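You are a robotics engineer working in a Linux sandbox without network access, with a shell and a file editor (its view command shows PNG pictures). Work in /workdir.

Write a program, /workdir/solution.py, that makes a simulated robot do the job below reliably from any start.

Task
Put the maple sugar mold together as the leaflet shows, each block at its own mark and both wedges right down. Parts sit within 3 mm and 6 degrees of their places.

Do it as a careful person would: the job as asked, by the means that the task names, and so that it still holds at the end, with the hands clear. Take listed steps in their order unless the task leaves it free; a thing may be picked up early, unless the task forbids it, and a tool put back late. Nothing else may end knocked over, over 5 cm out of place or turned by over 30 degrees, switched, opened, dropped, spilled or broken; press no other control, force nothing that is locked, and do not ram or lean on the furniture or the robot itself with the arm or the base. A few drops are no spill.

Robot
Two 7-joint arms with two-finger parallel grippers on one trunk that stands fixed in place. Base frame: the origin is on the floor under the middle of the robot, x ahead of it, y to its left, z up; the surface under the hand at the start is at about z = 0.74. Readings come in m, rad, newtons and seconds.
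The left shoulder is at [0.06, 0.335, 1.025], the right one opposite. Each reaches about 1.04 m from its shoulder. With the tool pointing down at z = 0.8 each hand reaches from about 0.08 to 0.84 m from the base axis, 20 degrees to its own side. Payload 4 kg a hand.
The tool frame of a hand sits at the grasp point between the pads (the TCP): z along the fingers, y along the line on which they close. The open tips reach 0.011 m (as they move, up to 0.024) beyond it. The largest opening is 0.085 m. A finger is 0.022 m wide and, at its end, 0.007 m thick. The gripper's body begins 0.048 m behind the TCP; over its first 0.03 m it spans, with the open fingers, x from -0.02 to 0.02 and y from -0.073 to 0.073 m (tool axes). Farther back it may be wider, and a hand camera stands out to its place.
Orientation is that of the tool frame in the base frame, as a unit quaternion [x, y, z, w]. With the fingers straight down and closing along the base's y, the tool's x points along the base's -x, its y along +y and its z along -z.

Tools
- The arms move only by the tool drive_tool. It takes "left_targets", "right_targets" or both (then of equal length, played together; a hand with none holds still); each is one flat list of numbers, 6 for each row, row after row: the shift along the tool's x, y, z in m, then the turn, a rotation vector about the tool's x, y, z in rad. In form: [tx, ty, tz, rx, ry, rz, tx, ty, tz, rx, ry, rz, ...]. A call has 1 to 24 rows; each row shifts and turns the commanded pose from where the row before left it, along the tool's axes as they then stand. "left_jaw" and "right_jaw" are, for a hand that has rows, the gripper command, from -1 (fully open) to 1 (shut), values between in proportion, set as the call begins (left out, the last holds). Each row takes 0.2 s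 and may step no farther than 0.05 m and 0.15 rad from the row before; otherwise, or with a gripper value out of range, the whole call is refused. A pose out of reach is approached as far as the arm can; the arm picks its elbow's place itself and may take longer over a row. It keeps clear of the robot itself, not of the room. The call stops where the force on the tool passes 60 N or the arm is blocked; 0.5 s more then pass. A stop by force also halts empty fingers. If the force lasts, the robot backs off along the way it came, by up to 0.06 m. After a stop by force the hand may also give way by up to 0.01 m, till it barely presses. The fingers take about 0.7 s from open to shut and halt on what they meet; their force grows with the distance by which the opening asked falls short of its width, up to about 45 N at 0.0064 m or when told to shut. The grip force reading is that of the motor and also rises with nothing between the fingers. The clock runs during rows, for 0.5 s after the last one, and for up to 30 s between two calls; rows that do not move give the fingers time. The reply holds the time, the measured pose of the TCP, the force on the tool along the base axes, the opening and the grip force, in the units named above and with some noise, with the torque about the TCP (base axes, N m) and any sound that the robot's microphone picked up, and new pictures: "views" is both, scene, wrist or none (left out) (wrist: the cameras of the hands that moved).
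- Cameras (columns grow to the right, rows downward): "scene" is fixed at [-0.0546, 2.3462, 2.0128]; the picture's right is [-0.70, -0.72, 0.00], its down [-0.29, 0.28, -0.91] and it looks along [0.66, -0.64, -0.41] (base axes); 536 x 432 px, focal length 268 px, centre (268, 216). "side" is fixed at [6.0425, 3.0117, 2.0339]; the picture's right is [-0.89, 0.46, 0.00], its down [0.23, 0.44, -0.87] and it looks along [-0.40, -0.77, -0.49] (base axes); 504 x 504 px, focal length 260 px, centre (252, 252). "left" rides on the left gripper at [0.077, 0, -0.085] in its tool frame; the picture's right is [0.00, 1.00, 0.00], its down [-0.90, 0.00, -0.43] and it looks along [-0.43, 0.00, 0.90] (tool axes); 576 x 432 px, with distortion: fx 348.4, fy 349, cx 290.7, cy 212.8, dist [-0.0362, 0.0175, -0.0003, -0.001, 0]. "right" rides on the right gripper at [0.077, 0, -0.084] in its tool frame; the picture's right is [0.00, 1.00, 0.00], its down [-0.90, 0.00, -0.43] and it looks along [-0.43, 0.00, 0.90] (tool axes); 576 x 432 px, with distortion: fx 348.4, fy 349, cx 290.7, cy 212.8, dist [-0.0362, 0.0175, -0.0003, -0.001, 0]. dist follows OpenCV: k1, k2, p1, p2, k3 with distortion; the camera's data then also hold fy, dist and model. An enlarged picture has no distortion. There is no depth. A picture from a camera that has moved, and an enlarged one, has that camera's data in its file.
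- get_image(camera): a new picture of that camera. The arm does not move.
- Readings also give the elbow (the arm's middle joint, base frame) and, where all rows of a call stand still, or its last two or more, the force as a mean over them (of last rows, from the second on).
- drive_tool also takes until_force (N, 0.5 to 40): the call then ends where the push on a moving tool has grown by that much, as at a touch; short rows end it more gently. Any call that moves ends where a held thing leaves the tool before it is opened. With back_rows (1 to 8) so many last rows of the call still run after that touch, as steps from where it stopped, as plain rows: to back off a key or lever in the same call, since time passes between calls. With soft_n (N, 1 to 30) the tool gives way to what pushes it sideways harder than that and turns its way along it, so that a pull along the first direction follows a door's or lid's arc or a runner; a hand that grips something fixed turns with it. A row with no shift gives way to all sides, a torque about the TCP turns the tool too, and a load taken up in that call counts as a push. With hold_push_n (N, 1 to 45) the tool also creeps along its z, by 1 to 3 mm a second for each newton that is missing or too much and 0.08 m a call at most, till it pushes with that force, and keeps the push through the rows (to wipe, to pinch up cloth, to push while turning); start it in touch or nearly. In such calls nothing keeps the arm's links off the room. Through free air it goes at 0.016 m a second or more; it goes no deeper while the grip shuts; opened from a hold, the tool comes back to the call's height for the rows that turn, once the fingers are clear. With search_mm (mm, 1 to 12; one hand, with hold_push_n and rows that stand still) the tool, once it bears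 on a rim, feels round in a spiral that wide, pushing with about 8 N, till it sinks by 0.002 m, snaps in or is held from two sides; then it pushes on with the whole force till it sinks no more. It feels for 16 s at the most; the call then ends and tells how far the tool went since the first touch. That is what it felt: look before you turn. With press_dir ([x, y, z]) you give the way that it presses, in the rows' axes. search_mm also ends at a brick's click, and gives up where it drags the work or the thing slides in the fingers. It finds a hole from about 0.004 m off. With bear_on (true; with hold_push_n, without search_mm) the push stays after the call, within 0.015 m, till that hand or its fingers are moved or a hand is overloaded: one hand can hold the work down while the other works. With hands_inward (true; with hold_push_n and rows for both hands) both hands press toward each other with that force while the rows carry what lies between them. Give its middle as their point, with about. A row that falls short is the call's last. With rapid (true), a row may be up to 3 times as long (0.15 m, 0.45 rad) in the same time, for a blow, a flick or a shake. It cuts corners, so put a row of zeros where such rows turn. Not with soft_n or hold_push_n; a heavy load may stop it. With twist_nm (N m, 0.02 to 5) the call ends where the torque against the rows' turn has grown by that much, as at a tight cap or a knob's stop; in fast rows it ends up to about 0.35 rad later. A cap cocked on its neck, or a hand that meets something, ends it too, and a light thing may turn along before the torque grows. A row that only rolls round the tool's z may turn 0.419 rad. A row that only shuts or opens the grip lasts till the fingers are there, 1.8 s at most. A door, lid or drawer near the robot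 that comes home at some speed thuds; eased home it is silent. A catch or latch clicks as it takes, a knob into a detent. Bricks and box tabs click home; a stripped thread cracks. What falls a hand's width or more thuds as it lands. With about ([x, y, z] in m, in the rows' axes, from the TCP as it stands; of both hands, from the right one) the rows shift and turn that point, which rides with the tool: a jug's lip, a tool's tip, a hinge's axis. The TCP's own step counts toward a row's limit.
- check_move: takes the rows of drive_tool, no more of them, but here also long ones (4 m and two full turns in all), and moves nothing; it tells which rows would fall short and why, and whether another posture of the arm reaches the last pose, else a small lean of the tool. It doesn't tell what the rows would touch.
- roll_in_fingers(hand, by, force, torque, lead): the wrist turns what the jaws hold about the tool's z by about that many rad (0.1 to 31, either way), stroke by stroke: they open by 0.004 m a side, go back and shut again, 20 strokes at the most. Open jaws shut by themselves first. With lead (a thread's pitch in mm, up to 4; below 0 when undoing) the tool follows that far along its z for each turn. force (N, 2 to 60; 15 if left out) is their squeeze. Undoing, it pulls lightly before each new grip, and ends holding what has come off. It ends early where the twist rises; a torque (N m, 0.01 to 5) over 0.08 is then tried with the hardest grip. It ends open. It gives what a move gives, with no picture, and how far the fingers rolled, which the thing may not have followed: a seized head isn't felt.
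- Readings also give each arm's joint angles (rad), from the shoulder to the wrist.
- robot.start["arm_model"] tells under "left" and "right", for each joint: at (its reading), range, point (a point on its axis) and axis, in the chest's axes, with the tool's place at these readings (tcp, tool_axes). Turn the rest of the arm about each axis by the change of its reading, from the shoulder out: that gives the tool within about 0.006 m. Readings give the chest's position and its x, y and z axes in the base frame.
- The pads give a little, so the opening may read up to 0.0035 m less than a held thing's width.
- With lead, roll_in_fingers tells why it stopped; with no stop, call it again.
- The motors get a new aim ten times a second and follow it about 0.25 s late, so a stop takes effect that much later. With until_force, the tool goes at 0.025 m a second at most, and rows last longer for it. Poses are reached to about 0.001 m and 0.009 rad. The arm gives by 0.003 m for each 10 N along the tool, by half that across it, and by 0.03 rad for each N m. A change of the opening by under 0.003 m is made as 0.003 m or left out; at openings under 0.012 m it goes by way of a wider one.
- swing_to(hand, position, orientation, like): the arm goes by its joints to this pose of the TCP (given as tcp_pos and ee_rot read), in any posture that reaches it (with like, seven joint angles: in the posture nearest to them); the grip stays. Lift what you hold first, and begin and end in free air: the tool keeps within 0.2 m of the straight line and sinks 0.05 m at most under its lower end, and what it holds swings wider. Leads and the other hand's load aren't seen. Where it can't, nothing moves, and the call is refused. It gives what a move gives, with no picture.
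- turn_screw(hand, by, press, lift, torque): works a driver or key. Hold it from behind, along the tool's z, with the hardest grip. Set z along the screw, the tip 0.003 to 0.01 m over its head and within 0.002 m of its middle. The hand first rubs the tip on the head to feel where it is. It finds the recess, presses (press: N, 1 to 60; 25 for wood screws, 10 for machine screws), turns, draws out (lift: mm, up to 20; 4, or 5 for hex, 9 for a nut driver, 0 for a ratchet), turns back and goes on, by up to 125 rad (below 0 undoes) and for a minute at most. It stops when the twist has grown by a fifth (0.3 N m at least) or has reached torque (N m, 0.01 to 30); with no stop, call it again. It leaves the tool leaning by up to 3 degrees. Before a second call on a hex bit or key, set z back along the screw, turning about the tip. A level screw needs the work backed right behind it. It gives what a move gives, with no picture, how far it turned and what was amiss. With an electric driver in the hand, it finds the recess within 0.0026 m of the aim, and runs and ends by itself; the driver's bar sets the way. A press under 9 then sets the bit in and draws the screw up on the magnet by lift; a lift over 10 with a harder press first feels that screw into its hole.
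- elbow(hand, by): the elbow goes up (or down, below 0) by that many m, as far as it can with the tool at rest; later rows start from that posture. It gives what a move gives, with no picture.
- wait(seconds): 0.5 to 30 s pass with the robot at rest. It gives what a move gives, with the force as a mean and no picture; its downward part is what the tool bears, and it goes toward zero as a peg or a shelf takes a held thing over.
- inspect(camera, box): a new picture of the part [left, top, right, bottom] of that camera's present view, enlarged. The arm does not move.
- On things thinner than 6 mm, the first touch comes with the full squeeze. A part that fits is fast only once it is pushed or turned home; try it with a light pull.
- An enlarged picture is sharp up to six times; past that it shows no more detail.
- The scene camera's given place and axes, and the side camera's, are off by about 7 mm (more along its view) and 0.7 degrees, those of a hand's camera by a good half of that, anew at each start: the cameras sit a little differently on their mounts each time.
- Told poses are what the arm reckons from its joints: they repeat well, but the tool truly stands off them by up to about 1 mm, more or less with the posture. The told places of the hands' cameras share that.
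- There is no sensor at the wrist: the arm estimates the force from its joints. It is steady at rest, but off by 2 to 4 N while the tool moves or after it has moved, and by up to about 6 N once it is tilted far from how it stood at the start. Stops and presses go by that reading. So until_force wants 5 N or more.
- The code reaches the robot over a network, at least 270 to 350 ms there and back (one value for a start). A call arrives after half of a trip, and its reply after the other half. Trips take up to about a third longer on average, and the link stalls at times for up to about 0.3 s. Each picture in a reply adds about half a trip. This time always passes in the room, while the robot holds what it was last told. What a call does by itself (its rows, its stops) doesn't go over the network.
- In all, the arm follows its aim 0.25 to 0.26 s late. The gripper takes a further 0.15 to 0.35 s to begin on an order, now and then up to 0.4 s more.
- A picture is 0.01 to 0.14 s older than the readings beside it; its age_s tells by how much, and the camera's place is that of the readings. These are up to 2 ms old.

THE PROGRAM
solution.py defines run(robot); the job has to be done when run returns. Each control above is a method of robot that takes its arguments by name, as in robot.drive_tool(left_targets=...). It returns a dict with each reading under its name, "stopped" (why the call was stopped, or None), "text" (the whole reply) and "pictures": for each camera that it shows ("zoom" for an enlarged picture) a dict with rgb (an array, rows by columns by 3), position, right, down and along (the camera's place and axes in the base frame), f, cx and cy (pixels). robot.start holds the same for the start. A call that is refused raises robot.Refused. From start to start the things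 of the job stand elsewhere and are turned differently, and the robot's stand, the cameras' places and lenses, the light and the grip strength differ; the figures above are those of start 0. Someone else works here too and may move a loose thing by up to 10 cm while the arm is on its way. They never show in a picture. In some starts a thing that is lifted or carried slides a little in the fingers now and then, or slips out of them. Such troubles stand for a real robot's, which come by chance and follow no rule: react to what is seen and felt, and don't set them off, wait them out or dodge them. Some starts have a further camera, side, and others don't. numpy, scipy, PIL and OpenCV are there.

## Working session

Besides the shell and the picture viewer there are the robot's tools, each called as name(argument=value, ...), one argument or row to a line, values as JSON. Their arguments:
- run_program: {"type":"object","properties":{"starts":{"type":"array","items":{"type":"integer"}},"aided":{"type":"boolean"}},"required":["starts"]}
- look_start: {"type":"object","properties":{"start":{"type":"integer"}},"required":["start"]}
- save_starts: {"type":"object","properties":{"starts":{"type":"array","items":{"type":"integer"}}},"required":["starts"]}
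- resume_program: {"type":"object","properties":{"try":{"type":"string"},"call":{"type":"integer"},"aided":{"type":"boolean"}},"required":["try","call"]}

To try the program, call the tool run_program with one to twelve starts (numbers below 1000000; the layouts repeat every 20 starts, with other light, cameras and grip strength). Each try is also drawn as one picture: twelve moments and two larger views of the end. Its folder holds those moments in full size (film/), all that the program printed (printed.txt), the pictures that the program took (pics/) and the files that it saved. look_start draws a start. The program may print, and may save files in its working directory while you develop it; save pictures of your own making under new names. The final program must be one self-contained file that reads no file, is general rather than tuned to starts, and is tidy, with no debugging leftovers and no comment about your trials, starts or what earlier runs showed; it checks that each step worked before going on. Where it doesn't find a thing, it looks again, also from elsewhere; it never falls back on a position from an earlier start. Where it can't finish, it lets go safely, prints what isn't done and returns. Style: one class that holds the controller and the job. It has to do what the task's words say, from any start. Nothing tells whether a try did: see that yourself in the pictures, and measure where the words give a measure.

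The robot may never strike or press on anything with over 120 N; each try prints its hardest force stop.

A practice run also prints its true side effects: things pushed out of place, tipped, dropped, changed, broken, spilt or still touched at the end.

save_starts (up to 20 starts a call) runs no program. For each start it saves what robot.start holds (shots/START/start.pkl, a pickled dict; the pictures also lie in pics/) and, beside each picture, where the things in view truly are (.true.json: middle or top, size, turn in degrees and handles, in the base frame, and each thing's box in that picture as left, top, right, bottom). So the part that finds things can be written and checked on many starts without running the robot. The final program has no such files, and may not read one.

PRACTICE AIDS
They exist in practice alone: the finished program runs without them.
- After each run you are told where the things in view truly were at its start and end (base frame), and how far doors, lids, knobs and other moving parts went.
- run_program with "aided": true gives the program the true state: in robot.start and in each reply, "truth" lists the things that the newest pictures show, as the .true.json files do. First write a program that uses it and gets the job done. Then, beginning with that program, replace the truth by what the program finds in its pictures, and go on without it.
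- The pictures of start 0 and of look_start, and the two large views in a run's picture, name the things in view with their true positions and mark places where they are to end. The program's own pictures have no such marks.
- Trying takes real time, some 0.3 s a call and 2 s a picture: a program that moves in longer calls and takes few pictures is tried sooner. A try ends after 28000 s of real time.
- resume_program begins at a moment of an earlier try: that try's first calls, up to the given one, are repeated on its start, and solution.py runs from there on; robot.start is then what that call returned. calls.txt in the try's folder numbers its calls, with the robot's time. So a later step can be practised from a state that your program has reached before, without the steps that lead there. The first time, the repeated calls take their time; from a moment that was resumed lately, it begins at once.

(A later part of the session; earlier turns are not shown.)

```bash
cd /workdir && wc -l src/*.py dev/*.py && cat src/a_geom.py src/b_parts.py
```

```text
  195 src/a_geom.py
  238 src/b_parts.py
  117 src/c_vision.py
  220 src/d_search.py
  507 src/e_job.py
   27 dev/cal1.py
   32 dev/cal2.py
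   40 dev/col.py
  110 dev/common.py
   71 dev/debug_tail.py
   20 dev/det1.py
   21 dev/det2.py
   16 dev/det3.py
   15 dev/ed.py
   11 dev/m1.py
   27 dev/m2.py
   28 dev/m3.py
   20 dev/m4.py
   39 dev/ref.py
    7 dev/show.py
   43 dev/survey_tail.py
    3 dev/t.py
    6 dev/v1.py
 1813 total
"""Puts the maple sugar mold together with two arms and their hand cameras."""
import heapq
import itertools
from functools import lru_cache
from types import SimpleNamespace as Record

import cv2
import numpy as np
from scipy.optimize import least_squares
from scipy.spatial import ConvexHull
from scipy.spatial.transform import Rotation

MM = 1e-3
DEG = np.pi / 180
UP = np.array([0.0, 0.0, 1.0])


# ---------------------------------------------------------------- poses (4 x 4 matrices)

def pose_of(position=(0, 0, 0), rotation=np.eye(3)):
    pose = np.eye(4)
    pose[:3, :3], pose[:3, 3] = rotation, position
    return pose


def shift(x=0.0, y=0.0, z=0.0):
    return pose_of((x, y, z))


def turn(axis, angle):
    """Rotation about the x, y or z axis."""
    return pose_of(rotation=cv2.Rodrigues(angle * np.eye(3)['xyz'.index(axis)])[0])


def inverse(pose):
    return pose_of(-pose[:3, :3].T @ pose[:3, 3], pose[:3, :3].T)


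def apply(pose, points):
    return np.asarray(points) @ pose[:3, :3].T + pose[:3, 3]


def nudged(pose, twist):
    """The pose shifted and turned about its own origin by a twist given in the outer frame."""
    twist = np.asarray(twist, float)
    return pose_of(pose[:3, 3] + twist[:3], cv2.Rodrigues(twist[3:])[0] @ pose[:3, :3])


def twist_between(start, end):
    """The twist with which nudged() takes start to end."""
    rotation = Rotation.from_matrix(end[:3, :3] @ start[:3, :3].T)
    return np.r_[end[:3, 3] - start[:3, 3], rotation.as_rotvec()]


def apart(one, other):
    """Distance and angle between two poses."""
    twist = twist_between(one, other)
    return np.linalg.norm(twist[:3]), np.linalg.norm(twist[3:])


def raised(pose, height, direction=UP):
    return shift(*(height * direction)) @ pose


def wrapped(angle):
    return (angle + np.pi) % (2 * np.pi) - np.pi


def unit(vectors):
    return vectors / np.maximum(np.linalg.norm(vectors, axis=-1, keepdims=True), 1e-12)


# ---------------------------------------------------------------- shapes (unions of convex solids)

def box(xs, ys, zs):
    return np.array(list(itertools.product(xs, ys, zs)), float)


def span(middle, width):
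    return middle - width / 2, middle + width / 2


def bevelled(xs, ys, zs, bevel):
    limits = np.array([xs, ys, zs], float)
    inner = limits + [bevel, -bevel]
    return np.vstack([box(*np.where(np.arange(3)[:, None] == axis, limits, inner)) for axis in range(3)])


def rectangle(xs, ys, z):
    return box(xs, ys, [z])[[0, 1, 3, 2]]


def ring(x, y, z, radius, count=16):
    angles = np.arange(count) * 2 * np.pi / count
    return np.c_[x + radius * np.cos(angles), y + radius * np.sin(angles), np.full(count, z)]


def faces_of(solids):
    """Face planes (normal, offset) of convex solids, repeated to one length."""
    faces = [np.unique(ConvexHull(solid).equations.round(9), axis=0) for solid in solids]
    count = max(map(len, faces))
    return np.array([np.resize(planes, (count, 4)) for planes in faces])


def clearance(faces, points):
    """Roughly how far each point lies outside the solids; negative inside."""
    heights = points @ faces[..., :3].reshape(-1, 3).T + faces[..., 3].ravel()
    return heights.reshape(len(points), *faces.shape[:2]).max(2).min(1)


def hidden(faces, eye, points):
    """Whether the solids cut the line of sight from the eye to each point."""
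    height = faces[..., :3] @ eye + faces[..., 3]
    slope = ((points - eye) @ faces[..., :3].reshape(-1, 3).T).reshape(len(points), *height.shape)
    cut = -height / np.where(np.abs(slope) < 1e-12, 1e-12, slope)
    enter = np.where(slope < 0, cut, 0).max(2)
    leave = np.where(slope >= 0, cut, 1).min(2)
    return (enter < np.minimum(leave, 1)).any(1)


def creases_of(solid, step):
    """Rows of point, direction and the two face normals, sampled along the edges of a convex solid."""
    hull = ConvexHull(solid)
    for face, neighbours in enumerate(hull.neighbors):
        for other in neighbours[neighbours > face]:
            normals = hull.equations[[face, other], :3]
            if normals[0] @ normals[1] < 0.999:
                start, end = solid[np.intersect1d(hull.simplices[face], hull.simplices[other])]
                yield from ((point, unit(end - start), *normals) for point in points_along(start, end, step))


def points_along(start, end, step):
    count = max(1, round(np.linalg.norm(end - start) / step))
    return start + (np.arange(count)[:, None] + 0.5) / count * (end - start)


def make_shape(sharp=(), smooth=(), outlines=(), relief=0.0, step=2.0, sanding=0.15):
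    """A shape from millimetre data, with sample points along its creases and flat outlines.

    The creases of the smooth solids show only where they lie on the silhouette. With a relief, the outlines
    (clockwise) stand that high, and show at their foot on the near side.
    """
    solids = [solid * MM for solid in (*sharp, *smooth)]
    faces = faces_of(solids)
    creases = [np.array(list(creases_of(solid, step * MM))) for solid in solids]
    for rows in creases[:len(sharp)]:
        rows[:, 2:] = 0
    creases = np.vstack(creases)
    points, directions = creases[:, 0], creases[:, 1]
    across = unit(np.cross(directions, np.eye(3)[np.abs(directions).argmin(1)]))
    angles = (np.arange(32) + 0.5)[:, None, None] * np.pi / 16
    spokes = np.cos(angles) * across + np.sin(angles) * np.cross(directions, across)
    free = np.array([clearance(faces, points + 0.2 * MM * spoke) > 0 for spoke in spokes])
    outward, opening = unit((spokes * free[..., None]).sum(0)), free.sum(0)
    probes = points + 0.1 * MM * outward
    creases[opening > 20, 0] -= sanding * MM * outward[opening > 20]
    rows = list(np.concatenate([creases, probes[:, None]], 1)[(opening > 0) & (opening != 16)])
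    for outline in outlines:
        for start, end in zip(outline * MM, np.roll(outline, -1, 0) * MM):
            way = unit(end - start)
            for top, normal in ((relief, UP), (0, -UP)) if relief else ((0, 0 * UP),):
                rows += [(point, way, normal, np.cross(UP, way), point + 0.3 * MM * UP)
                         for point in points_along(start, end, step * MM) + top * MM * UP]
    rows, corners = np.array(rows), np.vstack(solids)
    return Record(solids=solids, faces=faces, points=rows[:, 0], directions=rows[:, 1], normals=rows[:, 2:4],
                  probes=rows[:, 4], corners=corners[ConvexHull(corners).vertices],
                  frame=np.vstack([corners, [solid.mean(0) for solid in solids], rows[::max(1, int(4 / step)), 0]]),
                  low=corners.min(0), high=corners.max(0))


def joined(bodies):
    """One rigid shape made of several bodies (pairs of shape and pose)."""
    count = max(shape.faces.shape[1] for shape, _ in bodies)
    faces = np.vstack([shape.faces[:, np.arange(count) % shape.faces.shape[1]] @ inverse(pose) for shape, pose in bodies])
    places = {name: np.vstack([apply(pose, getattr(shape, name)) for shape, pose in bodies])
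              for name in ('points', 'probes', 'frame', 'corners')}
    ways = {name: np.vstack([getattr(shape, name) @ pose[:3, :3].T for shape, pose in bodies])
            for name in ('directions', 'normals')}
    return Record(faces=faces, low=places['frame'].min(0), high=places['frame'].max(0), **places, **ways)


def room_around(shape, pose, others, enough=0.03):
    """The least gap between a body and the others; negative where they overlap."""
    least = enough
    for other, at in others:
        relative = inverse(at) @ pose
        corners = apply(relative, shape.corners)
        if (corners.min(0) > other.high + least).any() or (corners.max(0) < other.low - least).any():
            continue
        for points, solid in ((apply(relative, shape.frame), other), (apply(inverse(relative), other.frame), shape)):
            margin = max(least, 0)
            points = points[((points > solid.low - margin) & (points < solid.high + margin)).all(1)]
            if len(points):
                least = min(least, clearance(solid.faces, points).min())
    return least


# ---------------------------------------------------------------- the kit (millimetres, origins at the foot)

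PLATE = 18                      # height of the base's plate
MIDLINE = 3.5                   # the mold's middle, across the base
PINS = [(x, MIDLINE + y) for x in (-113, 113) for y in (-37, 37)]
MARKS = {'tree': -58, 'heart': 0, 'star': 58}
BOARD = 11                      # height of the boards on which the parts wait


def motif(name, scale=1.0, at=(0, 0, 16)):
    """Outline of a block's picture."""
    if name == 'tree':
        half = np.array([(0, 19), (7, 7.7), (3.6, 7.7), (10.8, -2.5), (5.5, -2.5), (14, -13), (2.2, -13), (2.2, -19)])
        outline = np.vstack([half, half[:0:-1] * (-1, 1)])
    elif name == 'star':
        angles = np.arange(10) * np.pi / 5
        outline = np.c_[np.sin(angles), np.cos(angles)] * np.tile([19.5, 8.7], 5)[:, None] - (0, 1.5)
    else:
        t = np.arange(24) * np.pi / 12
        height = 13 * np.cos(t) - 5 * np.cos(2 * t) - 2 * np.cos(3 * t) - np.cos(4 * t)
        outline = 1.08 * np.c_[16 * np.sin(t) ** 3, height + 2.4]
    return np.c_[outline * scale, np.zeros(len(outline))] + at


def base_shape():
    studs = [bevelled(span(x, 20), span(MIDLINE, 20), (0, PLATE + 7), 1) for x in MARKS.values()]
    studs.append(bevelled(span(-87, 8), span(MIDLINE, 64.5), (0, 63), 1))
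    studs = [np.maximum(stud, (-999, -999, PLATE)) for stud in studs]
    pins = [np.vstack([ring(x, y, PLATE + z, r, 12) for z, r in ((0, 4), (13, 4), (17, 2))]) for x, y in PINS]
    marks = [motif(name, 0.47, (x, -56, PLATE)) for name, x in MARKS.items()]
    return make_shape([box(span(0, 285.3), span(0, 137.4), (2, PLATE))], studs + pins, marks)


def side_shape():
    lands = np.reshape([-101.3, *(edge for x in (-87, -29, 29, 87) for edge in span(x, 9.3)), 101.3], (5, 2))
    solids = [box(span(0, 202.6), (-9, 4), (0, 45))] + [box(xs, (4, 9), (0, 45)) for xs in lands]
    for end in (-1, 1):
        solids += [box((101.3 * end, 124.7 * end), (-9, 9), (0, 39)), box((124.7 * end, 135 * end), (-9, 9), (0, 45))]
    return make_shape(solids, outlines=[ring(x, 0, 39, 4.7) for x in (-113, 113)])


def yoke_shape():
    across = span(0, 22)
    legs = [np.vstack([box(across, (51 * end, 63 * end), (6, 26)), box(across, (54 * end, 63 * end), [0])])
            for end in (-1, 1)]
    return make_shape([box(across, span(0, 126), (26, 44)), *legs], step=1.5, sanding=0.05,
                      outlines=[rectangle(span(0, 11.3), span(-46.7, 9.5), 44)])


def wedge_shape():
    stem = np.vstack([box(span(0, 10), span(0, 7.9), (12.5, 40)), box(span(0, 10), span(0, 2), [0])])
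    return make_shape(smooth=[stem, bevelled(span(0, 22), span(0, 14), (40, 58), 1.3)], step=1)


def block_shape(name):
    return make_shape([box(span(0, 48.2), span(0, 54), (0, 16))], outlines=[motif(name)], relief=3, step=1.5, sanding=0.05)


def board_shape(length, width, rack):
    return make_shape([box(span(0, length), span(0, width), (4, BOARD)), box(*rack)], step=4)


SHAPES = {
    'base': base_shape(), 'side': side_shape(), 'yoke': yoke_shape(), 'wedge': wedge_shape(),
    **{name: block_shape(name) for name in MARKS},
    'divider': make_shape([box(span(0, 8), span(0, 64.6), (0, 60))], step=1.5, sanding=0.45),
    'frame board': board_shape(285, 225, (span(0, 120), span(85, 30), (BOARD, 41))),
    'print board': board_shape(225, 200, (span(0, 150), span(45, 80), (BOARD, 25))),
    'leaflet': make_shape([np.vstack([box(span(0, 420), span(0, 193), [0]), box(span(0, 420), span(0, 2), [265])])],
                          step=6),
}
STOCK = {'base': 1, 'leaflet': 1, 'print board': 1, 'frame board': 1, 'side': 2, 'divider': 3,
         'tree': 1, 'heart': 1, 'star': 1, 'wedge': 2, 'yoke': 2}

# Turns that leave a part looking the same.
SYMMETRIES = {kind: [np.eye(4)] for kind in SHAPES}
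SYMMETRIES['wedge'].append(turn('z', np.pi))
SYMMETRIES['divider'] += [shift(z=0.03) @ turn(axis, np.pi) @ shift(z=-0.03) for axis in 'zxy']


def make_seat(name, kind, place, gates, mates=(), reverse=False):
    """A part's place on the base. The gates are the heights above it at which the part enters something,
    each with a sideways allowance; the mates are the seats of the parts that it fits into."""
    pose = shift(*np.multiply(place, MM)) @ turn('z', np.pi * reverse)
    return Record(name=name, kind=kind, pose=pose, gates=np.multiply(gates, MM), mates=mates)


def leaflet_steps():
    """The seats, grouped and ordered as in the leaflet."""
    ends, sides = {'tree-end': -113, 'star-end': 113}, ('marked-edge side', 'plain-edge side')
    return [
        [make_seat(f'{kind} block', kind, (x, MIDLINE, PLATE), [(45, 1.5, 0)] * (kind == 'tree') + [(7, 0, 0)])
         for kind, x in MARKS.items()],
        [make_seat(name, 'side', (0, MIDLINE + 37 * way, PLATE), [(45, 0, way), (17, 0, 0)], reverse=way > 0)
         for name, way in zip(sides, (-1, 1))],
        [make_seat(f'divider after the {kind}', 'divider', (x + 29, MIDLINE, PLATE), [(45, 0, 0)], sides)
         for kind, x in MARKS.items()],
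        [make_seat(f'{end} yoke', 'yoke', (x, 0, PLATE + 13), [(26, 0, 0.5), (6, 0, 0)], sides)
         for end, x in ends.items()],
        [make_seat(f'{end} wedge', 'wedge', (x, -46.7, PLATE + 17), [(40, 0, 0)], [f'{end} yoke'])
         for end, x in ends.items()],
    ]


# ---------------------------------------------------------------- the hand (tool frame)

DOWN = turn('y', np.pi)         # fingers down, camera toward the robot
WIDEST = 0.085


def tip_depth(gap):
    """How far the fingertips reach beyond the TCP at this opening."""
    return np.sqrt(0.0575 ** 2 - (gap / 2 - 0.0055) ** 2) - 0.033


def pad_solid(face, tip, side, thickness=6.5):
    profile = [(x, tip - z) for x, z in ((11, 37.5), (11, 4), (9.8, 1.2), (7, 0))]
    return np.array([(x * flip, side * y, z) for x, z in profile for flip in (-1, 1) for y in (face, face + thickness)])


def hand_solids(gap):
    """Fingers, links, body, camera and wrist at this opening, in millimetres."""
    face, tip = gap / 2 / MM, tip_depth(gap) / MM
    solids = []
    for side in (-1, 1):
        back = [(6.5, 6), (9.5, 6), (13.5, 13), (13.5, 40), (6.5, 40)]
        links = [(face + 1, tip - 39), (face + 16, tip - 37), (face + 31, tip - 45), (48 + 0.6 * face, -90),
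                 (0, -90), (min(face, 12), -50)]
        solids += [pad_solid(face, tip, side),
                   np.array([(x, side * (face + y), tip - z) for y, z in back for x in (-8, 8)]),
                   np.array([(x, side * y, z) for y, z in links for x in (-19, 19)])]
    return solids + [box((-20, 20), (-40, 40), (-70, -48)), box((-52, 40), (-20, 20), (-120, -76)),
                     np.vstack([ring(0, 0, z, 47, 8) for z in (-72, -350)]),
                     box((40, 102), (-18, 18), (-120, -76)), box((40, 85), (-47, 47), (-170, -125))]


@lru_cache(maxsize=None)
def hand_parts(millimetres):
    solids = hand_solids(millimetres * MM)
    return Record(whole=make_shape(solids, step=5), jaws=make_shape(solids[:7], step=20),
                  unpadded=make_shape([solids[index] for index in (2, 5, 6, 7, 8, 9, 10)], step=5))


def hand_at(gap):
    """The whole hand, the jaws that its camera sees, and what lies behind the fingers, at this opening."""
    return hand_parts(int(np.clip(round(gap / MM), 0, 85)))


# Where a kind can be gripped: the middle and size of a box, a cost for each axis along which the jaws may close,
# and a cost for each centimetre between the grip and the box's middle.
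HANDLES = {
    'base': ((-87, MIDLINE, 42), (8, 64.5, 42), {1: 0, 0: 1}, 0.1),
    'side': ((0, 0, 22.5), (200, 18, 45), {1: 0, 2: 0.5}, 0.25),
    'yoke': ((0, 0, 35), (22, 126, 18), {0: 0, 2: 0.5}, 0.1),
    'wedge': ((0, 0, 49), (22, 14, 18), {0: 0, 1: 1}, 0.5),
    'divider': ((0, 0, 30), (8, 64.6, 60), {0: 0, 1: 1, 2: 1}, 0.3),
    **{kind: ((0, 0, 8), (48.2, 54, 16), {0: 0, 1: 0}, 0.5) for kind in MARKS},
}


@lru_cache(maxsize=None)
def grasps_for(kind):
    """Tool poses in the part's frame, with the width gripped and a cost that favours broad, balanced holds."""
    middle, size, axes, lever_cost = HANDLES[kind]
    poses, widths, costs = [], [], []
    for axis, extra in axes.items():
        closing = np.eye(3)[axis]
        face = box(*([0] if index == axis else np.arange(0.5, length) - length / 2 for index, length in enumerate(size)))
        for angle in np.arange(0, 360, 15) * DEG:
            approach = cv2.Rodrigues(closing * angle)[0] @ np.roll(closing, 1)
            lateral = np.cross(closing, approach)
            across, along = face @ lateral, face @ approach
            count = int((across.max() - 4) / 6)
            for offset, depth in itertools.product(np.arange(-count, count + 1) * 6, (7, 9, 11, 14, 18, 23)):
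                band = np.abs(across - offset) < 10
                tip = along[band].min() + depth
                touched = band & (along < tip)
                if touched.sum() < 70:
                    continue
                tcp = (middle + offset * lateral + tip * approach) * MM - tip_depth(size[axis] * MM) * approach
                cost = extra + 2.5 * np.exp(-touched.sum() / 200) + lever_cost * np.linalg.norm(face[touched].mean(0)) / 10
                for flip in (1, -1):
                    poses.append(pose_of(tcp, np.c_[flip * lateral, flip * closing, approach]))
                    widths.append(size[axis] * MM)
                    costs.append(cost)
    return Record(poses=np.array(poses), widths=np.array(widths), costs=np.array(costs))


# ---------------------------------------------------------------- the arms

HANDS = {'left': 1, 'right': -1}
SHOULDER = {hand: np.array([0.06, 0.335 * way, 1.025]) for hand, way in HANDS.items()}
WRIST_LENGTH = 0.31             # from the wrist's middle to the TCP
ARM_LENGTH = 0.728              # from the shoulder to the wrist's middle, nearly stretched


def wrist_from(hand, poses):
    """Where the wrist stands from the shoulder for one or many tool poses."""
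    return poses[..., :3, 3] - WRIST_LENGTH * poses[..., :3, 2] - SHOULDER[hand]


def heading(poses):
    """How far the tool is turned about the vertical, whatever its lean."""
    return np.arctan2(-poses[..., 1, 0] - poses[..., 0, 1], poses[..., 1, 1] - poses[..., 0, 0])


def bearing(hand, poses):
    wrist = wrist_from(hand, poses)
    return np.arctan2(wrist[..., 1], wrist[..., 0])


def strain(hand, poses):
    """A cost for tool poses: it grows near the arm's limits, and is infinite beyond them."""
    wrist = wrist_from(hand, poses)
    stretch = np.linalg.norm(wrist, axis=-1)
    lean = np.arccos(np.clip(-poses[..., 2, 2], -1, 1))
    roll_left = np.abs(wrapped(heading(poses) - bearing(hand, poses)))
    backward = (poses[..., :3, 2] * unit(wrist)).sum(-1)
    cost = (lean / (25 * DEG)) ** 1.5 + np.maximum(stretch - ARM_LENGTH + 0.03, 0) * 30
    cost = cost + 1.5 * np.maximum(0.8 - roll_left, 0) + 6 * np.maximum(-0.35 - backward, 0)
    return np.where((stretch < ARM_LENGTH) & (stretch > 0.2), cost, np.inf)


def glide(start, end, spin=None, step=0.04, swivel=0.14):
    """Evenly spaced poses from start (left out) to end, turning about the vertical by spin on the way."""
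    spin = wrapped(heading(end) - heading(start)) if spin is None else spin
    rest = twist_between(start, turn('z', -spin) @ end)[3:]
    way = end[:3, 3] - start[:3, 3]
    count = int(np.ceil(max(np.linalg.norm(way) / step, (abs(spin) + np.linalg.norm(rest)) / swivel, 1)))
    return [nudged(nudged(start, np.r_[way, rest] * share), np.r_[0, 0, 0, 0, 0, spin * share])
            for share in np.arange(1, count + 1) / count]


def rows_through(poses):
    """The drive rows that lead from the first pose through the others."""
    return [twist_between(np.eye(4), inverse(one) @ other) for one, other in zip(poses, poses[1:])]
```

```bash
cd /workdir && cat src/c_vision.py src/d_search.py
```

```text
# ---------------------------------------------------------------- pictures

def project(view, points):
    local = apply(inverse(view.camera), points)
    return local[..., :2] / np.maximum(local[..., 2:], 0.01) * view.focal + view.centre


def in_frame(view, pixels, margin=3):
    size = np.array(view.image.shape[1::-1])
    return ((pixels > margin) & (pixels < size - 1 - margin)).all(-1)


def unobstructed(view, points, bodies):
    """Which points none of the bodies (pairs of shape and pose) hides from the camera."""
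    seen = np.ones(len(points), bool)
    eye = view.camera[:3, 3]
    sight = unit(points - eye)
    for shape, pose in bodies:
        middle = apply(pose, (shape.low + shape.high) / 2) - eye
        radius = np.linalg.norm(shape.high - shape.low) / 2
        near = seen & (middle @ middle - (sight @ middle) ** 2 < radius ** 2)
        if near.any():
            into = inverse(pose)
            seen[near] = ~hidden(shape.faces, apply(into, eye), apply(into, points[near]))
    return seen


def edge_profiles(view, shape, pose, others, reach, most):
    """Edge strength across each visible crease, reach pixels either way, and how a twist moves the crease."""
    points = apply(pose, shape.points)
    facing = np.einsum('nki,ni->nk', shape.normals, shape.points - apply(inverse(pose), view.camera[:3, 3]))
    chosen = np.flatnonzero(in_frame(view, project(view, points)) & (facing.prod(1) <= 0))
    chosen = chosen[::max(1, len(chosen) // (2 * most))]
    chosen = chosen[unobstructed(view, apply(pose, shape.probes[chosen]), [(shape, pose), *view.hand_bodies, *others])]
    points = points[chosen]
    pixels = project(view, points)
    along = project(view, points + MM * shape.directions[chosen] @ pose[:3, :3].T) - pixels
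    normal = unit(along) @ [[0, 1], [-1, 0]]
    offsets = np.arange(-reach - 1, reach + 2)
    if not len(chosen):
        return chosen, np.zeros((0, 2 * reach + 1)), np.zeros((0, 6))
    colours = 0
    for aside in (-1.2, 0, 1.2):
        grid = ((pixels + aside * unit(along))[:, None] + offsets[:, None] * normal[:, None]).astype(np.float32)
        colours = colours + cv2.remap(view.image, grid, None, cv2.INTER_LINEAR, borderMode=cv2.BORDER_REPLICATE) / 3
    strength = np.linalg.norm(colours[:, 2:] - colours[:, :-2], axis=2)
    strength /= np.sqrt(colours.mean((1, 2)) / 255 + 0.1)[:, None] * 25
    moved = np.stack([project(view, points + 1e-4 * axis) - pixels for axis in np.eye(3)], 2) / 1e-4
    slope = np.einsum('ni,nij->nj', normal, moved)
    return chosen, strength, np.c_[slope, np.cross(points - pose[:3, 3], slope)]


def nearest_edges(strength, expected):
    """Sub-pixel offset and weight of the edge that lies nearest to the expected offset in each profile."""
    before, here, after = strength[:, :-2], strength[:, 1:-1], strength[:, 2:]
    peak = (here > before) & (here >= after) & (here > 0.25)
    offsets = np.arange(here.shape[1]) - here.shape[1] // 2
    offsets = offsets + 0.5 * (before - after) / np.minimum(before - 2 * here + after, -1e-6)
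    appeal = np.where(peak, np.sqrt(np.minimum(here, 3)) / (1 + ((offsets - expected[:, None]) / 1.5) ** 2), 0)
    best = np.arange(len(here)), appeal.argmax(1)
    return np.where(peak[best], offsets[best], 99), np.minimum(here[best], 1) * peak[best]


def coarse_twist(strength, slopes, spread, rng):
    """The twist, within about the spread, that lays the most creases on edges (cross-entropy search)."""
    reach = strength.shape[1] // 2
    strength = np.minimum(strength, 1).astype(np.float32)
    strength -= strength.mean(1, keepdims=True)
    rows = np.arange(len(strength)) * strength.shape[1]
    mean, scatter = np.zeros(6), np.diag(spread ** 2)
    for blur, count in ((reach / 8, 1500), (reach / 12, 600), (reach / 20, 400), (0.3, 300), (0.3, 300)):
        table = cv2.GaussianBlur(strength, (0, 1), max(blur, 0.3)).ravel()
        twists = np.vstack([mean, rng.multivariate_normal(mean, scatter, count, method='eigh')])
        columns = np.clip(np.rint(twists @ slopes.T).astype(int) + reach, 0, 2 * reach)
        score = table[rows + columns].mean(1) - 0.002 * ((twists / spread) ** 2).sum(1)
        best = twists[np.argsort(-score)[:15]]
        mean = best[:3].mean(0)
        scatter = np.cov(best.T) + np.diag((0.03 * spread) ** 2)
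    return best[0]


def fit_pose(views, shape, guess, spread, others=(), search=True):
    """Lays the shape's creases on the pictures' edges, from a guess that is good to about the spread.

    The result tells the pose, the share of the visible creases that found an edge, and the information matrix.
    """
    spread, pose, rng = np.asarray(spread, float), guess, np.random.default_rng(0)

    def measure(reach, most):
        _, strengths, slopes = zip(*(edge_profiles(view, shape, pose, others, reach, most) for view in views))
        return np.vstack(strengths), np.vstack(slopes)

    if search:
        for scale in (1.0, 0.35):
            slopes = measure(1, 60)[1]
            if len(slopes) < 6:
                break
            reach = int(np.clip(2.5 * scale * np.linalg.norm(slopes * spread, axis=1).max(), 4, 60))
            pose = nudged(pose, coarse_twist(*measure(reach, 400 // len(views)), scale * spread, rng))
    support, count, information = 0.0, 0, np.diag(spread ** -2)
    for _ in range(2):
        strength, slopes = measure(5, 1500)
        count = len(slopes)
        if count < 6:
            break
        twist, drift = np.zeros(6), twist_between(guess, pose)
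        for width in (2.0, 1.4, 1.0, 0.8, 0.8):
            offsets, weights = nearest_edges(strength, slopes @ twist)
            misfit = offsets - slopes @ twist
            trust = weights / (1 + (misfit / width) ** 2) ** 2 * min(1, 100 / count)
            information = (slopes.T * trust) @ slopes + np.diag(spread ** -2)
            twist = np.linalg.solve(information, slopes.T @ (trust * offsets) - drift / spread ** 2)
        pose = nudged(pose, twist)
        support = np.mean(weights * np.exp(-(misfit / 1.5) ** 2))
    return Record(pose=pose, support=support, count=count, information=information)


# ---------------------------------------------------------------- finding things by colour and bulk

# Colours relative to the green table: log(red / green), log(green / blue), log(brightness).
# Each entry is the mean, the spread, and how the first two go together.
COLOURS = {
    'table': ((0.01, 0.0, -0.1), (0.04, 0.025, 0.4), 0.0),
    'board': ((0.12, -0.19, 0.2), (0.025, 0.025, 0.4), 0.4),
    'paper': ((0.24, -0.11, 0.65), (0.02, 0.018, 0.2), 0.3),
    'wood': ((0.40, 0.21, 0.42), (0.06, 0.07, 0.28), 0.7),
    'side': ((0.62, 0.09, -0.16), (0.12, 0.12, 0.5), 0.88),
    'yoke': ((0.41, 0.02, -0.45), (0.06, 0.07, 0.5), 0.8),
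    'wedge': ((0.24, -0.04, 0.55), (0.05, 0.06, 0.3), 0.75),
    'tree': ((-0.11, 0.29, -0.04), (0.08, 0.07, 0.3), 0.0),
    'heart': ((1.03, -0.02, 0.06), (0.17, 0.08, 0.3), 0.0),
    'star': ((0.42, 0.84, 0.35), (0.07, 0.26, 0.3), 0.3),
}
PAINT = {'base': ['wood'], 'divider': ['wood'], 'frame board': ['board'], 'print board': ['board'],
         'leaflet': ['paper'], **{kind: [kind] for kind in ('side', 'yoke', 'wedge')},
         **{kind: ['wood', kind] for kind in MARKS}}
FITTINGS = ('leaflet', 'frame board', 'print board')
CELL = np.array([0.004, 0.004, 0.006])


def colour_shares(image):
    """For each colour class, how likely each pixel is to show it."""
    light = np.log(image + 4)
    green = (light[..., 1] - light[..., [0, 2]].max(2) > 0.08) & (image[..., 1] > 30)
    light -= np.median(light[green], 0) if green.any() else 0
    tone = np.dstack([light[..., 0] - light[..., 1], light[..., 1] - light[..., 2], light.mean(2)])
    odds = {}
    for name, (mean, spread, bond) in COLOURS.items():
        u, v, w = np.moveaxis((tone - np.float32(mean)) / np.float32(spread), 2, 0)
        distance = (u * u - 2 * bond * u * v + v * v) / (1 - bond ** 2) + w * w
        odds[name] = (1 + distance / 8) ** -6 * float(np.prod(spread) * np.sqrt(1 - bond ** 2)) ** -0.5
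    total = sum(odds.values()) + 0.02
    return {name: value / total for name, value in odds.items()}


def hand_mask(view):
    mask = np.zeros(view.image.shape[:2], np.uint8)
    for shape, pose in view.hand_bodies:
        for solid in shape.solids:
            outline = cv2.convexHull(np.clip(project(view, apply(pose, solid)), -1e4, 1e4).astype(np.int32))
            cv2.fillConvexPoly(mask, outline, 1)
    return cv2.dilate(mask, np.ones((9, 9))) > 0


def colour_space(views, low, high):
    """A grid of cells between two corners, and the pixel on which each cell falls in each view."""
    cells = np.stack(np.meshgrid(*map(np.arange, low, high, CELL), indexing='ij'), -1).astype(np.float32)
    sights = []
    for view in views:
        pixels = project(view, cells.reshape(-1, 3))
        seen = np.flatnonzero(in_frame(view, pixels))
        flat = np.rint(pixels[seen]).astype(np.int32) @ np.int32([1, view.image.shape[1]])
        free = ~hand_mask(view).ravel()[flat]
        view.shares = colour_shares(view.image)
        sights.append((view.shares, seen[free].astype(np.int32), flat[free]))
    return Record(low=np.array(low), size=cells.shape[:3], sights=sights)


def evidence_for(space, kind):
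    """How well the views agree that each cell has this kind's colour."""
    total, count = np.zeros((2, np.prod(space.size)), np.float32)
    for shares, seen, flat in space.sights:
        share = sum(shares[name] for name in PAINT[kind])
        if kind in FITTINGS:
            share = share + 0.6 * (1 - sum(shares[name] for name in {'table', 'board', *PAINT[kind]}))
        total[seen] += np.log(0.15 + 0.85 * share).ravel()[flat]
        count[seen] += 1
    return np.exp((total - 0.3) / (count + 0.2)).reshape(space.size)


def likely_poses(space, kind, resting, others, most):
    """Poses at which the kind, resting this way up, fills cells of its colour and leaves those around it free."""
    shape, rng = SHAPES[kind], np.random.default_rng(0)
    evidence = evidence_for(space, kind)
    corners = apply(resting, shape.corners)
    low, high = corners.min(0), corners.max(0)
    radius = np.linalg.norm((high - low)[:2]) / 2
    inner = rng.uniform(low, np.minimum(high, [1, 1, low[2] + 0.06]), (12000, 3))
    shell = inner + unit(rng.normal(size=inner.shape) * [1, 1, 0]) * (0.009 + 0.13 * radius)
    depth, gap = (clearance(shape.faces, apply(inverse(resting), points)) for points in (inner, shell))
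    inner, shell = (points[(depth < -MM) & (gap > 0.003)][:100] for points in (inner, shell))
    anchor = inner[np.linalg.norm(inner - inner.mean(0), axis=1).argmin()]
    offsets = np.vstack([inner, shell]) - anchor
    weights = np.repeat([1, -0.7], len(inner)) / len(inner)

    def score(trials):
        cos, sin = np.cos(trials[:, 3:]), np.sin(trials[:, 3:])
        turned = cos * offsets[:, 0] - sin * offsets[:, 1], sin * offsets[:, 0] + cos * offsets[:, 1], offsets[:, 2]
        index = [np.clip((trials[:, [axis]] + turned[axis] - space.low[axis]) / CELL[axis] + 0.5,
                         0, space.size[axis] - 1).astype(np.int32) for axis in range(3)]
        return evidence[tuple(index)] @ weights

    lowest = space.low[2] + anchor[2] - low[2]
    highest = lowest + (0 if kind in ('base', *FITTINGS) else space.headroom)
    anchors = space.low + np.argwhere(evidence > 0.45) * CELL
    anchors = rng.permutation(anchors[(anchors[:, 2] > lowest - 0.004) & (anchors[:, 2] < highest + 0.004)])[:6000]
    for other, pose in others:
        anchors = anchors[clearance(other.faces, apply(inverse(pose), anchors)) > 0.002]
    if not len(anchors):
        return []
    trials = np.c_[anchors[rng.integers(len(anchors), size=40000)], rng.uniform(-np.pi, np.pi, 40000)]
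    trials = trials[np.argsort(-np.concatenate([score(batch) for batch in np.split(trials, 10)]))[:4000]]
    found = []
    while len(trials) and len(found) < 2 * most:
        best = trials[0]
        near = np.linalg.norm(trials[:, :2] - best[:2], axis=1) < 0.012 + 0.15 * radius
        trials = trials[~(near & (np.cos(trials[:, 3] - best[3]) > 0.85))]
        for step in (0.008, 0.005, 0.003, 0.002):
            around = np.vstack([best, best + rng.normal(size=(120, 4)) * step * [1, 1, 0.4, 1 / radius]])
            around[:, 2] = np.clip(around[:, 2], lowest, highest)
            best = around[score(around).argmax()]
        if not any(np.linalg.norm(best[:2] - known[:2]) < 0.01 and np.cos(best[3] - known[3]) > 0.95
                   for _, known in found):
            found.append((score(best[None])[0], best))
    found.sort(key=lambda entry: -entry[0])
    return [shift(*best[:3]) @ turn('z', best[3]) @ shift(*-anchor) @ resting for _, best in found[:most]]


def look_alikes(kind):
    """The turns after which the kind has nearly the same outline."""
    shape = SHAPES[kind]
    middle = shift(*(shape.low + shape.high) / 2)
    quarters = (1, 2, 3) if kind in (*MARKS, 'print board') else () if kind in ('wedge', 'divider', 'leaflet') else (2,)
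    turns = [turn('z', quarter * np.pi / 2) for quarter in quarters]
    return [middle @ twin @ inverse(middle) for twin in turns]


def best_views(views, shape, pose, most):
    """The views that show the most of the shape, and from nearest."""
    points = apply(pose, shape.points[::len(shape.points) // 30])
    worth = [(in_frame(view, project(view, points)) & unobstructed(view, points, view.hand_bodies)).mean()
             / np.linalg.norm(view.camera[:3, 3] - pose[:3, 3]) for view in views]
    return [views[index] for index in np.argsort(worth)[::-1][:most]]


def colour_match(views, kind, pose, others):
    """How well the pictures show the kind's colours where this pose would put them."""
    shape = SHAPES[kind]
    points = np.random.default_rng(0).uniform(shape.low, shape.high, (600, 3))
    patches = [(points[clearance(shape.faces, points) < -MM][:100], PAINT[kind])]
    if kind in MARKS and pose[2, 2] > 0.7:
        points = box(np.arange(-20, 21, 2), np.arange(-20, 21, 2), [19])
        outline = motif(kind)[:, :2].astype(np.float32)
        depth = np.array([cv2.pointPolygonTest(outline, point[:2], True) for point in points])
        patches += [(points[depth > 1] * MM, [kind]), (points[(depth < -2.5) & (depth > -8)] * MM, ['wood'])]
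    match = 1.0
    for points, names in patches:
        points, shares = apply(pose, points), [0.0]
        for view in views:
            pixels = project(view, points)
            seen = in_frame(view, pixels) & unobstructed(view, points, [*view.hand_bodies, *others])
            columns, rows = np.rint(pixels[seen]).astype(int).T
            shares.extend(sum(view.shares[name][rows, columns] for name in names))
        match = min(match, np.mean(shares))
    return match


def best_fit(views, kind, guess, others):
    """The best of the fits from a rough guess: level, tilted or turned round. Its merit also counts the colours."""
    shape = SHAPES[kind]
    radius = np.linalg.norm(shape.high - shape.low) / 2
    views = best_views(views, shape, guess, 4)

    def attempt(start, slack, tilt, yaw):
        fit = fit_pose(views, shape, start, [slack, slack, 0.004, tilt, tilt, yaw], others)
        fit.match = colour_match(views, kind, fit.pose, others)
        fit.merit = fit.support * min(fit.match + 0.1, 1) ** 0.3 * min(fit.count / 150, 1) ** 0.5 - 0.1 * tilt
        return fit

    tilts = (0.005,) if kind in ('base', *FITTINGS) else (0.01, min(0.006 / radius, 0.2))
    fits = [attempt(guess, 0.004 + 0.03 * radius, tilt, 0.02 + 0.007 / radius) for tilt in tilts]
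    best = max(fits, key=lambda fit: fit.merit)
    if best.support > 0.4:
        fits += [attempt(best.pose @ twin, 0.002, 0.02, 0.03) for twin in (np.eye(4), *look_alikes(kind))]
    return max(fits, key=lambda fit: fit.merit)


def find(views, space, kind, wanted, things):
    """Poses of up to so many things of this kind, upright if possible, else lying on any face."""
    shape, found = SHAPES[kind], []
    others = [(SHAPES[thing.kind], thing.pose) for thing in things]
    solid = [(SHAPES[thing.kind], thing.pose) for thing in things if 'board' not in thing.kind or kind in FITTINGS]
    lying = [turn(axis, angle * DEG) for axis, angle in (('y', 90), ('y', -90), ('x', 90), ('x', -90), ('y', 180))]
    fixed = kind in ('base', *FITTINGS)
    for restings, most in (([np.eye(4)], 6 + 3 * wanted), ([] if fixed else lying, 4)):
        taken = [(shape, pose) for pose in found]
        guesses = [pose for resting in restings for pose in likely_poses(space, kind, resting, others + taken, most)]
        fits = [best_fit(views, kind, guess, others + taken) for guess in guesses]
        for fit in sorted(fits, key=lambda fit: -fit.merit):
            clear = room_around(shape, fit.pose, solid + [(shape, pose) for pose in found]) > -0.004
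            if fit.merit > (0.5 if fixed else 0.6) and clear and len(found) < wanted:
                found.append(fit.pose)
        if len(found) == wanted:
            break
    return found


def calibrate(views, base):
    """The twist for each hand's camera mount, and the base's pose, with which all views of the base agree best."""
    fits = [(view, fit_pose([view], SHAPES['base'], base, [0.008] * 3 + [0.015] * 3)) for view in views]
    fits = [(view, fit) for view, fit in fits if fit.support > 0.55 and fit.count > 150]
    wobble = np.diag([0.0005] * 3 + [0.0012] * 3) ** 2
    level = pose_of(base[:3, 3], turn('z', np.arctan2(base[1, 0], base[0, 0]))[:3, :3])

    def misfits(values):
        twists, pose = dict(zip(HANDS, values.reshape(3, 6))), nudged(level, values[12:])
        result = [values[:12] / np.tile([0.005] * 3 + [0.008] * 3, 2), values[12:] / [1, 1, 1, 0.001, 0.001, 1]]
        for view, fit in fits:
            camera = view.tool @ nudged(inverse(view.tool) @ view.camera, twists[view.hand])
            error = twist_between(pose, camera @ inverse(view.camera) @ fit.pose)
            result.append(np.linalg.solve(np.linalg.cholesky(4 * np.linalg.inv(fit.information) + wobble), error))
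        return np.concatenate(result)

    values = least_squares(misfits, np.zeros(18), x_scale=0.001, loss='soft_l1', f_scale=2).x
    return dict(zip(HANDS, values.reshape(3, 6))), nudged(level, values[12:])
```

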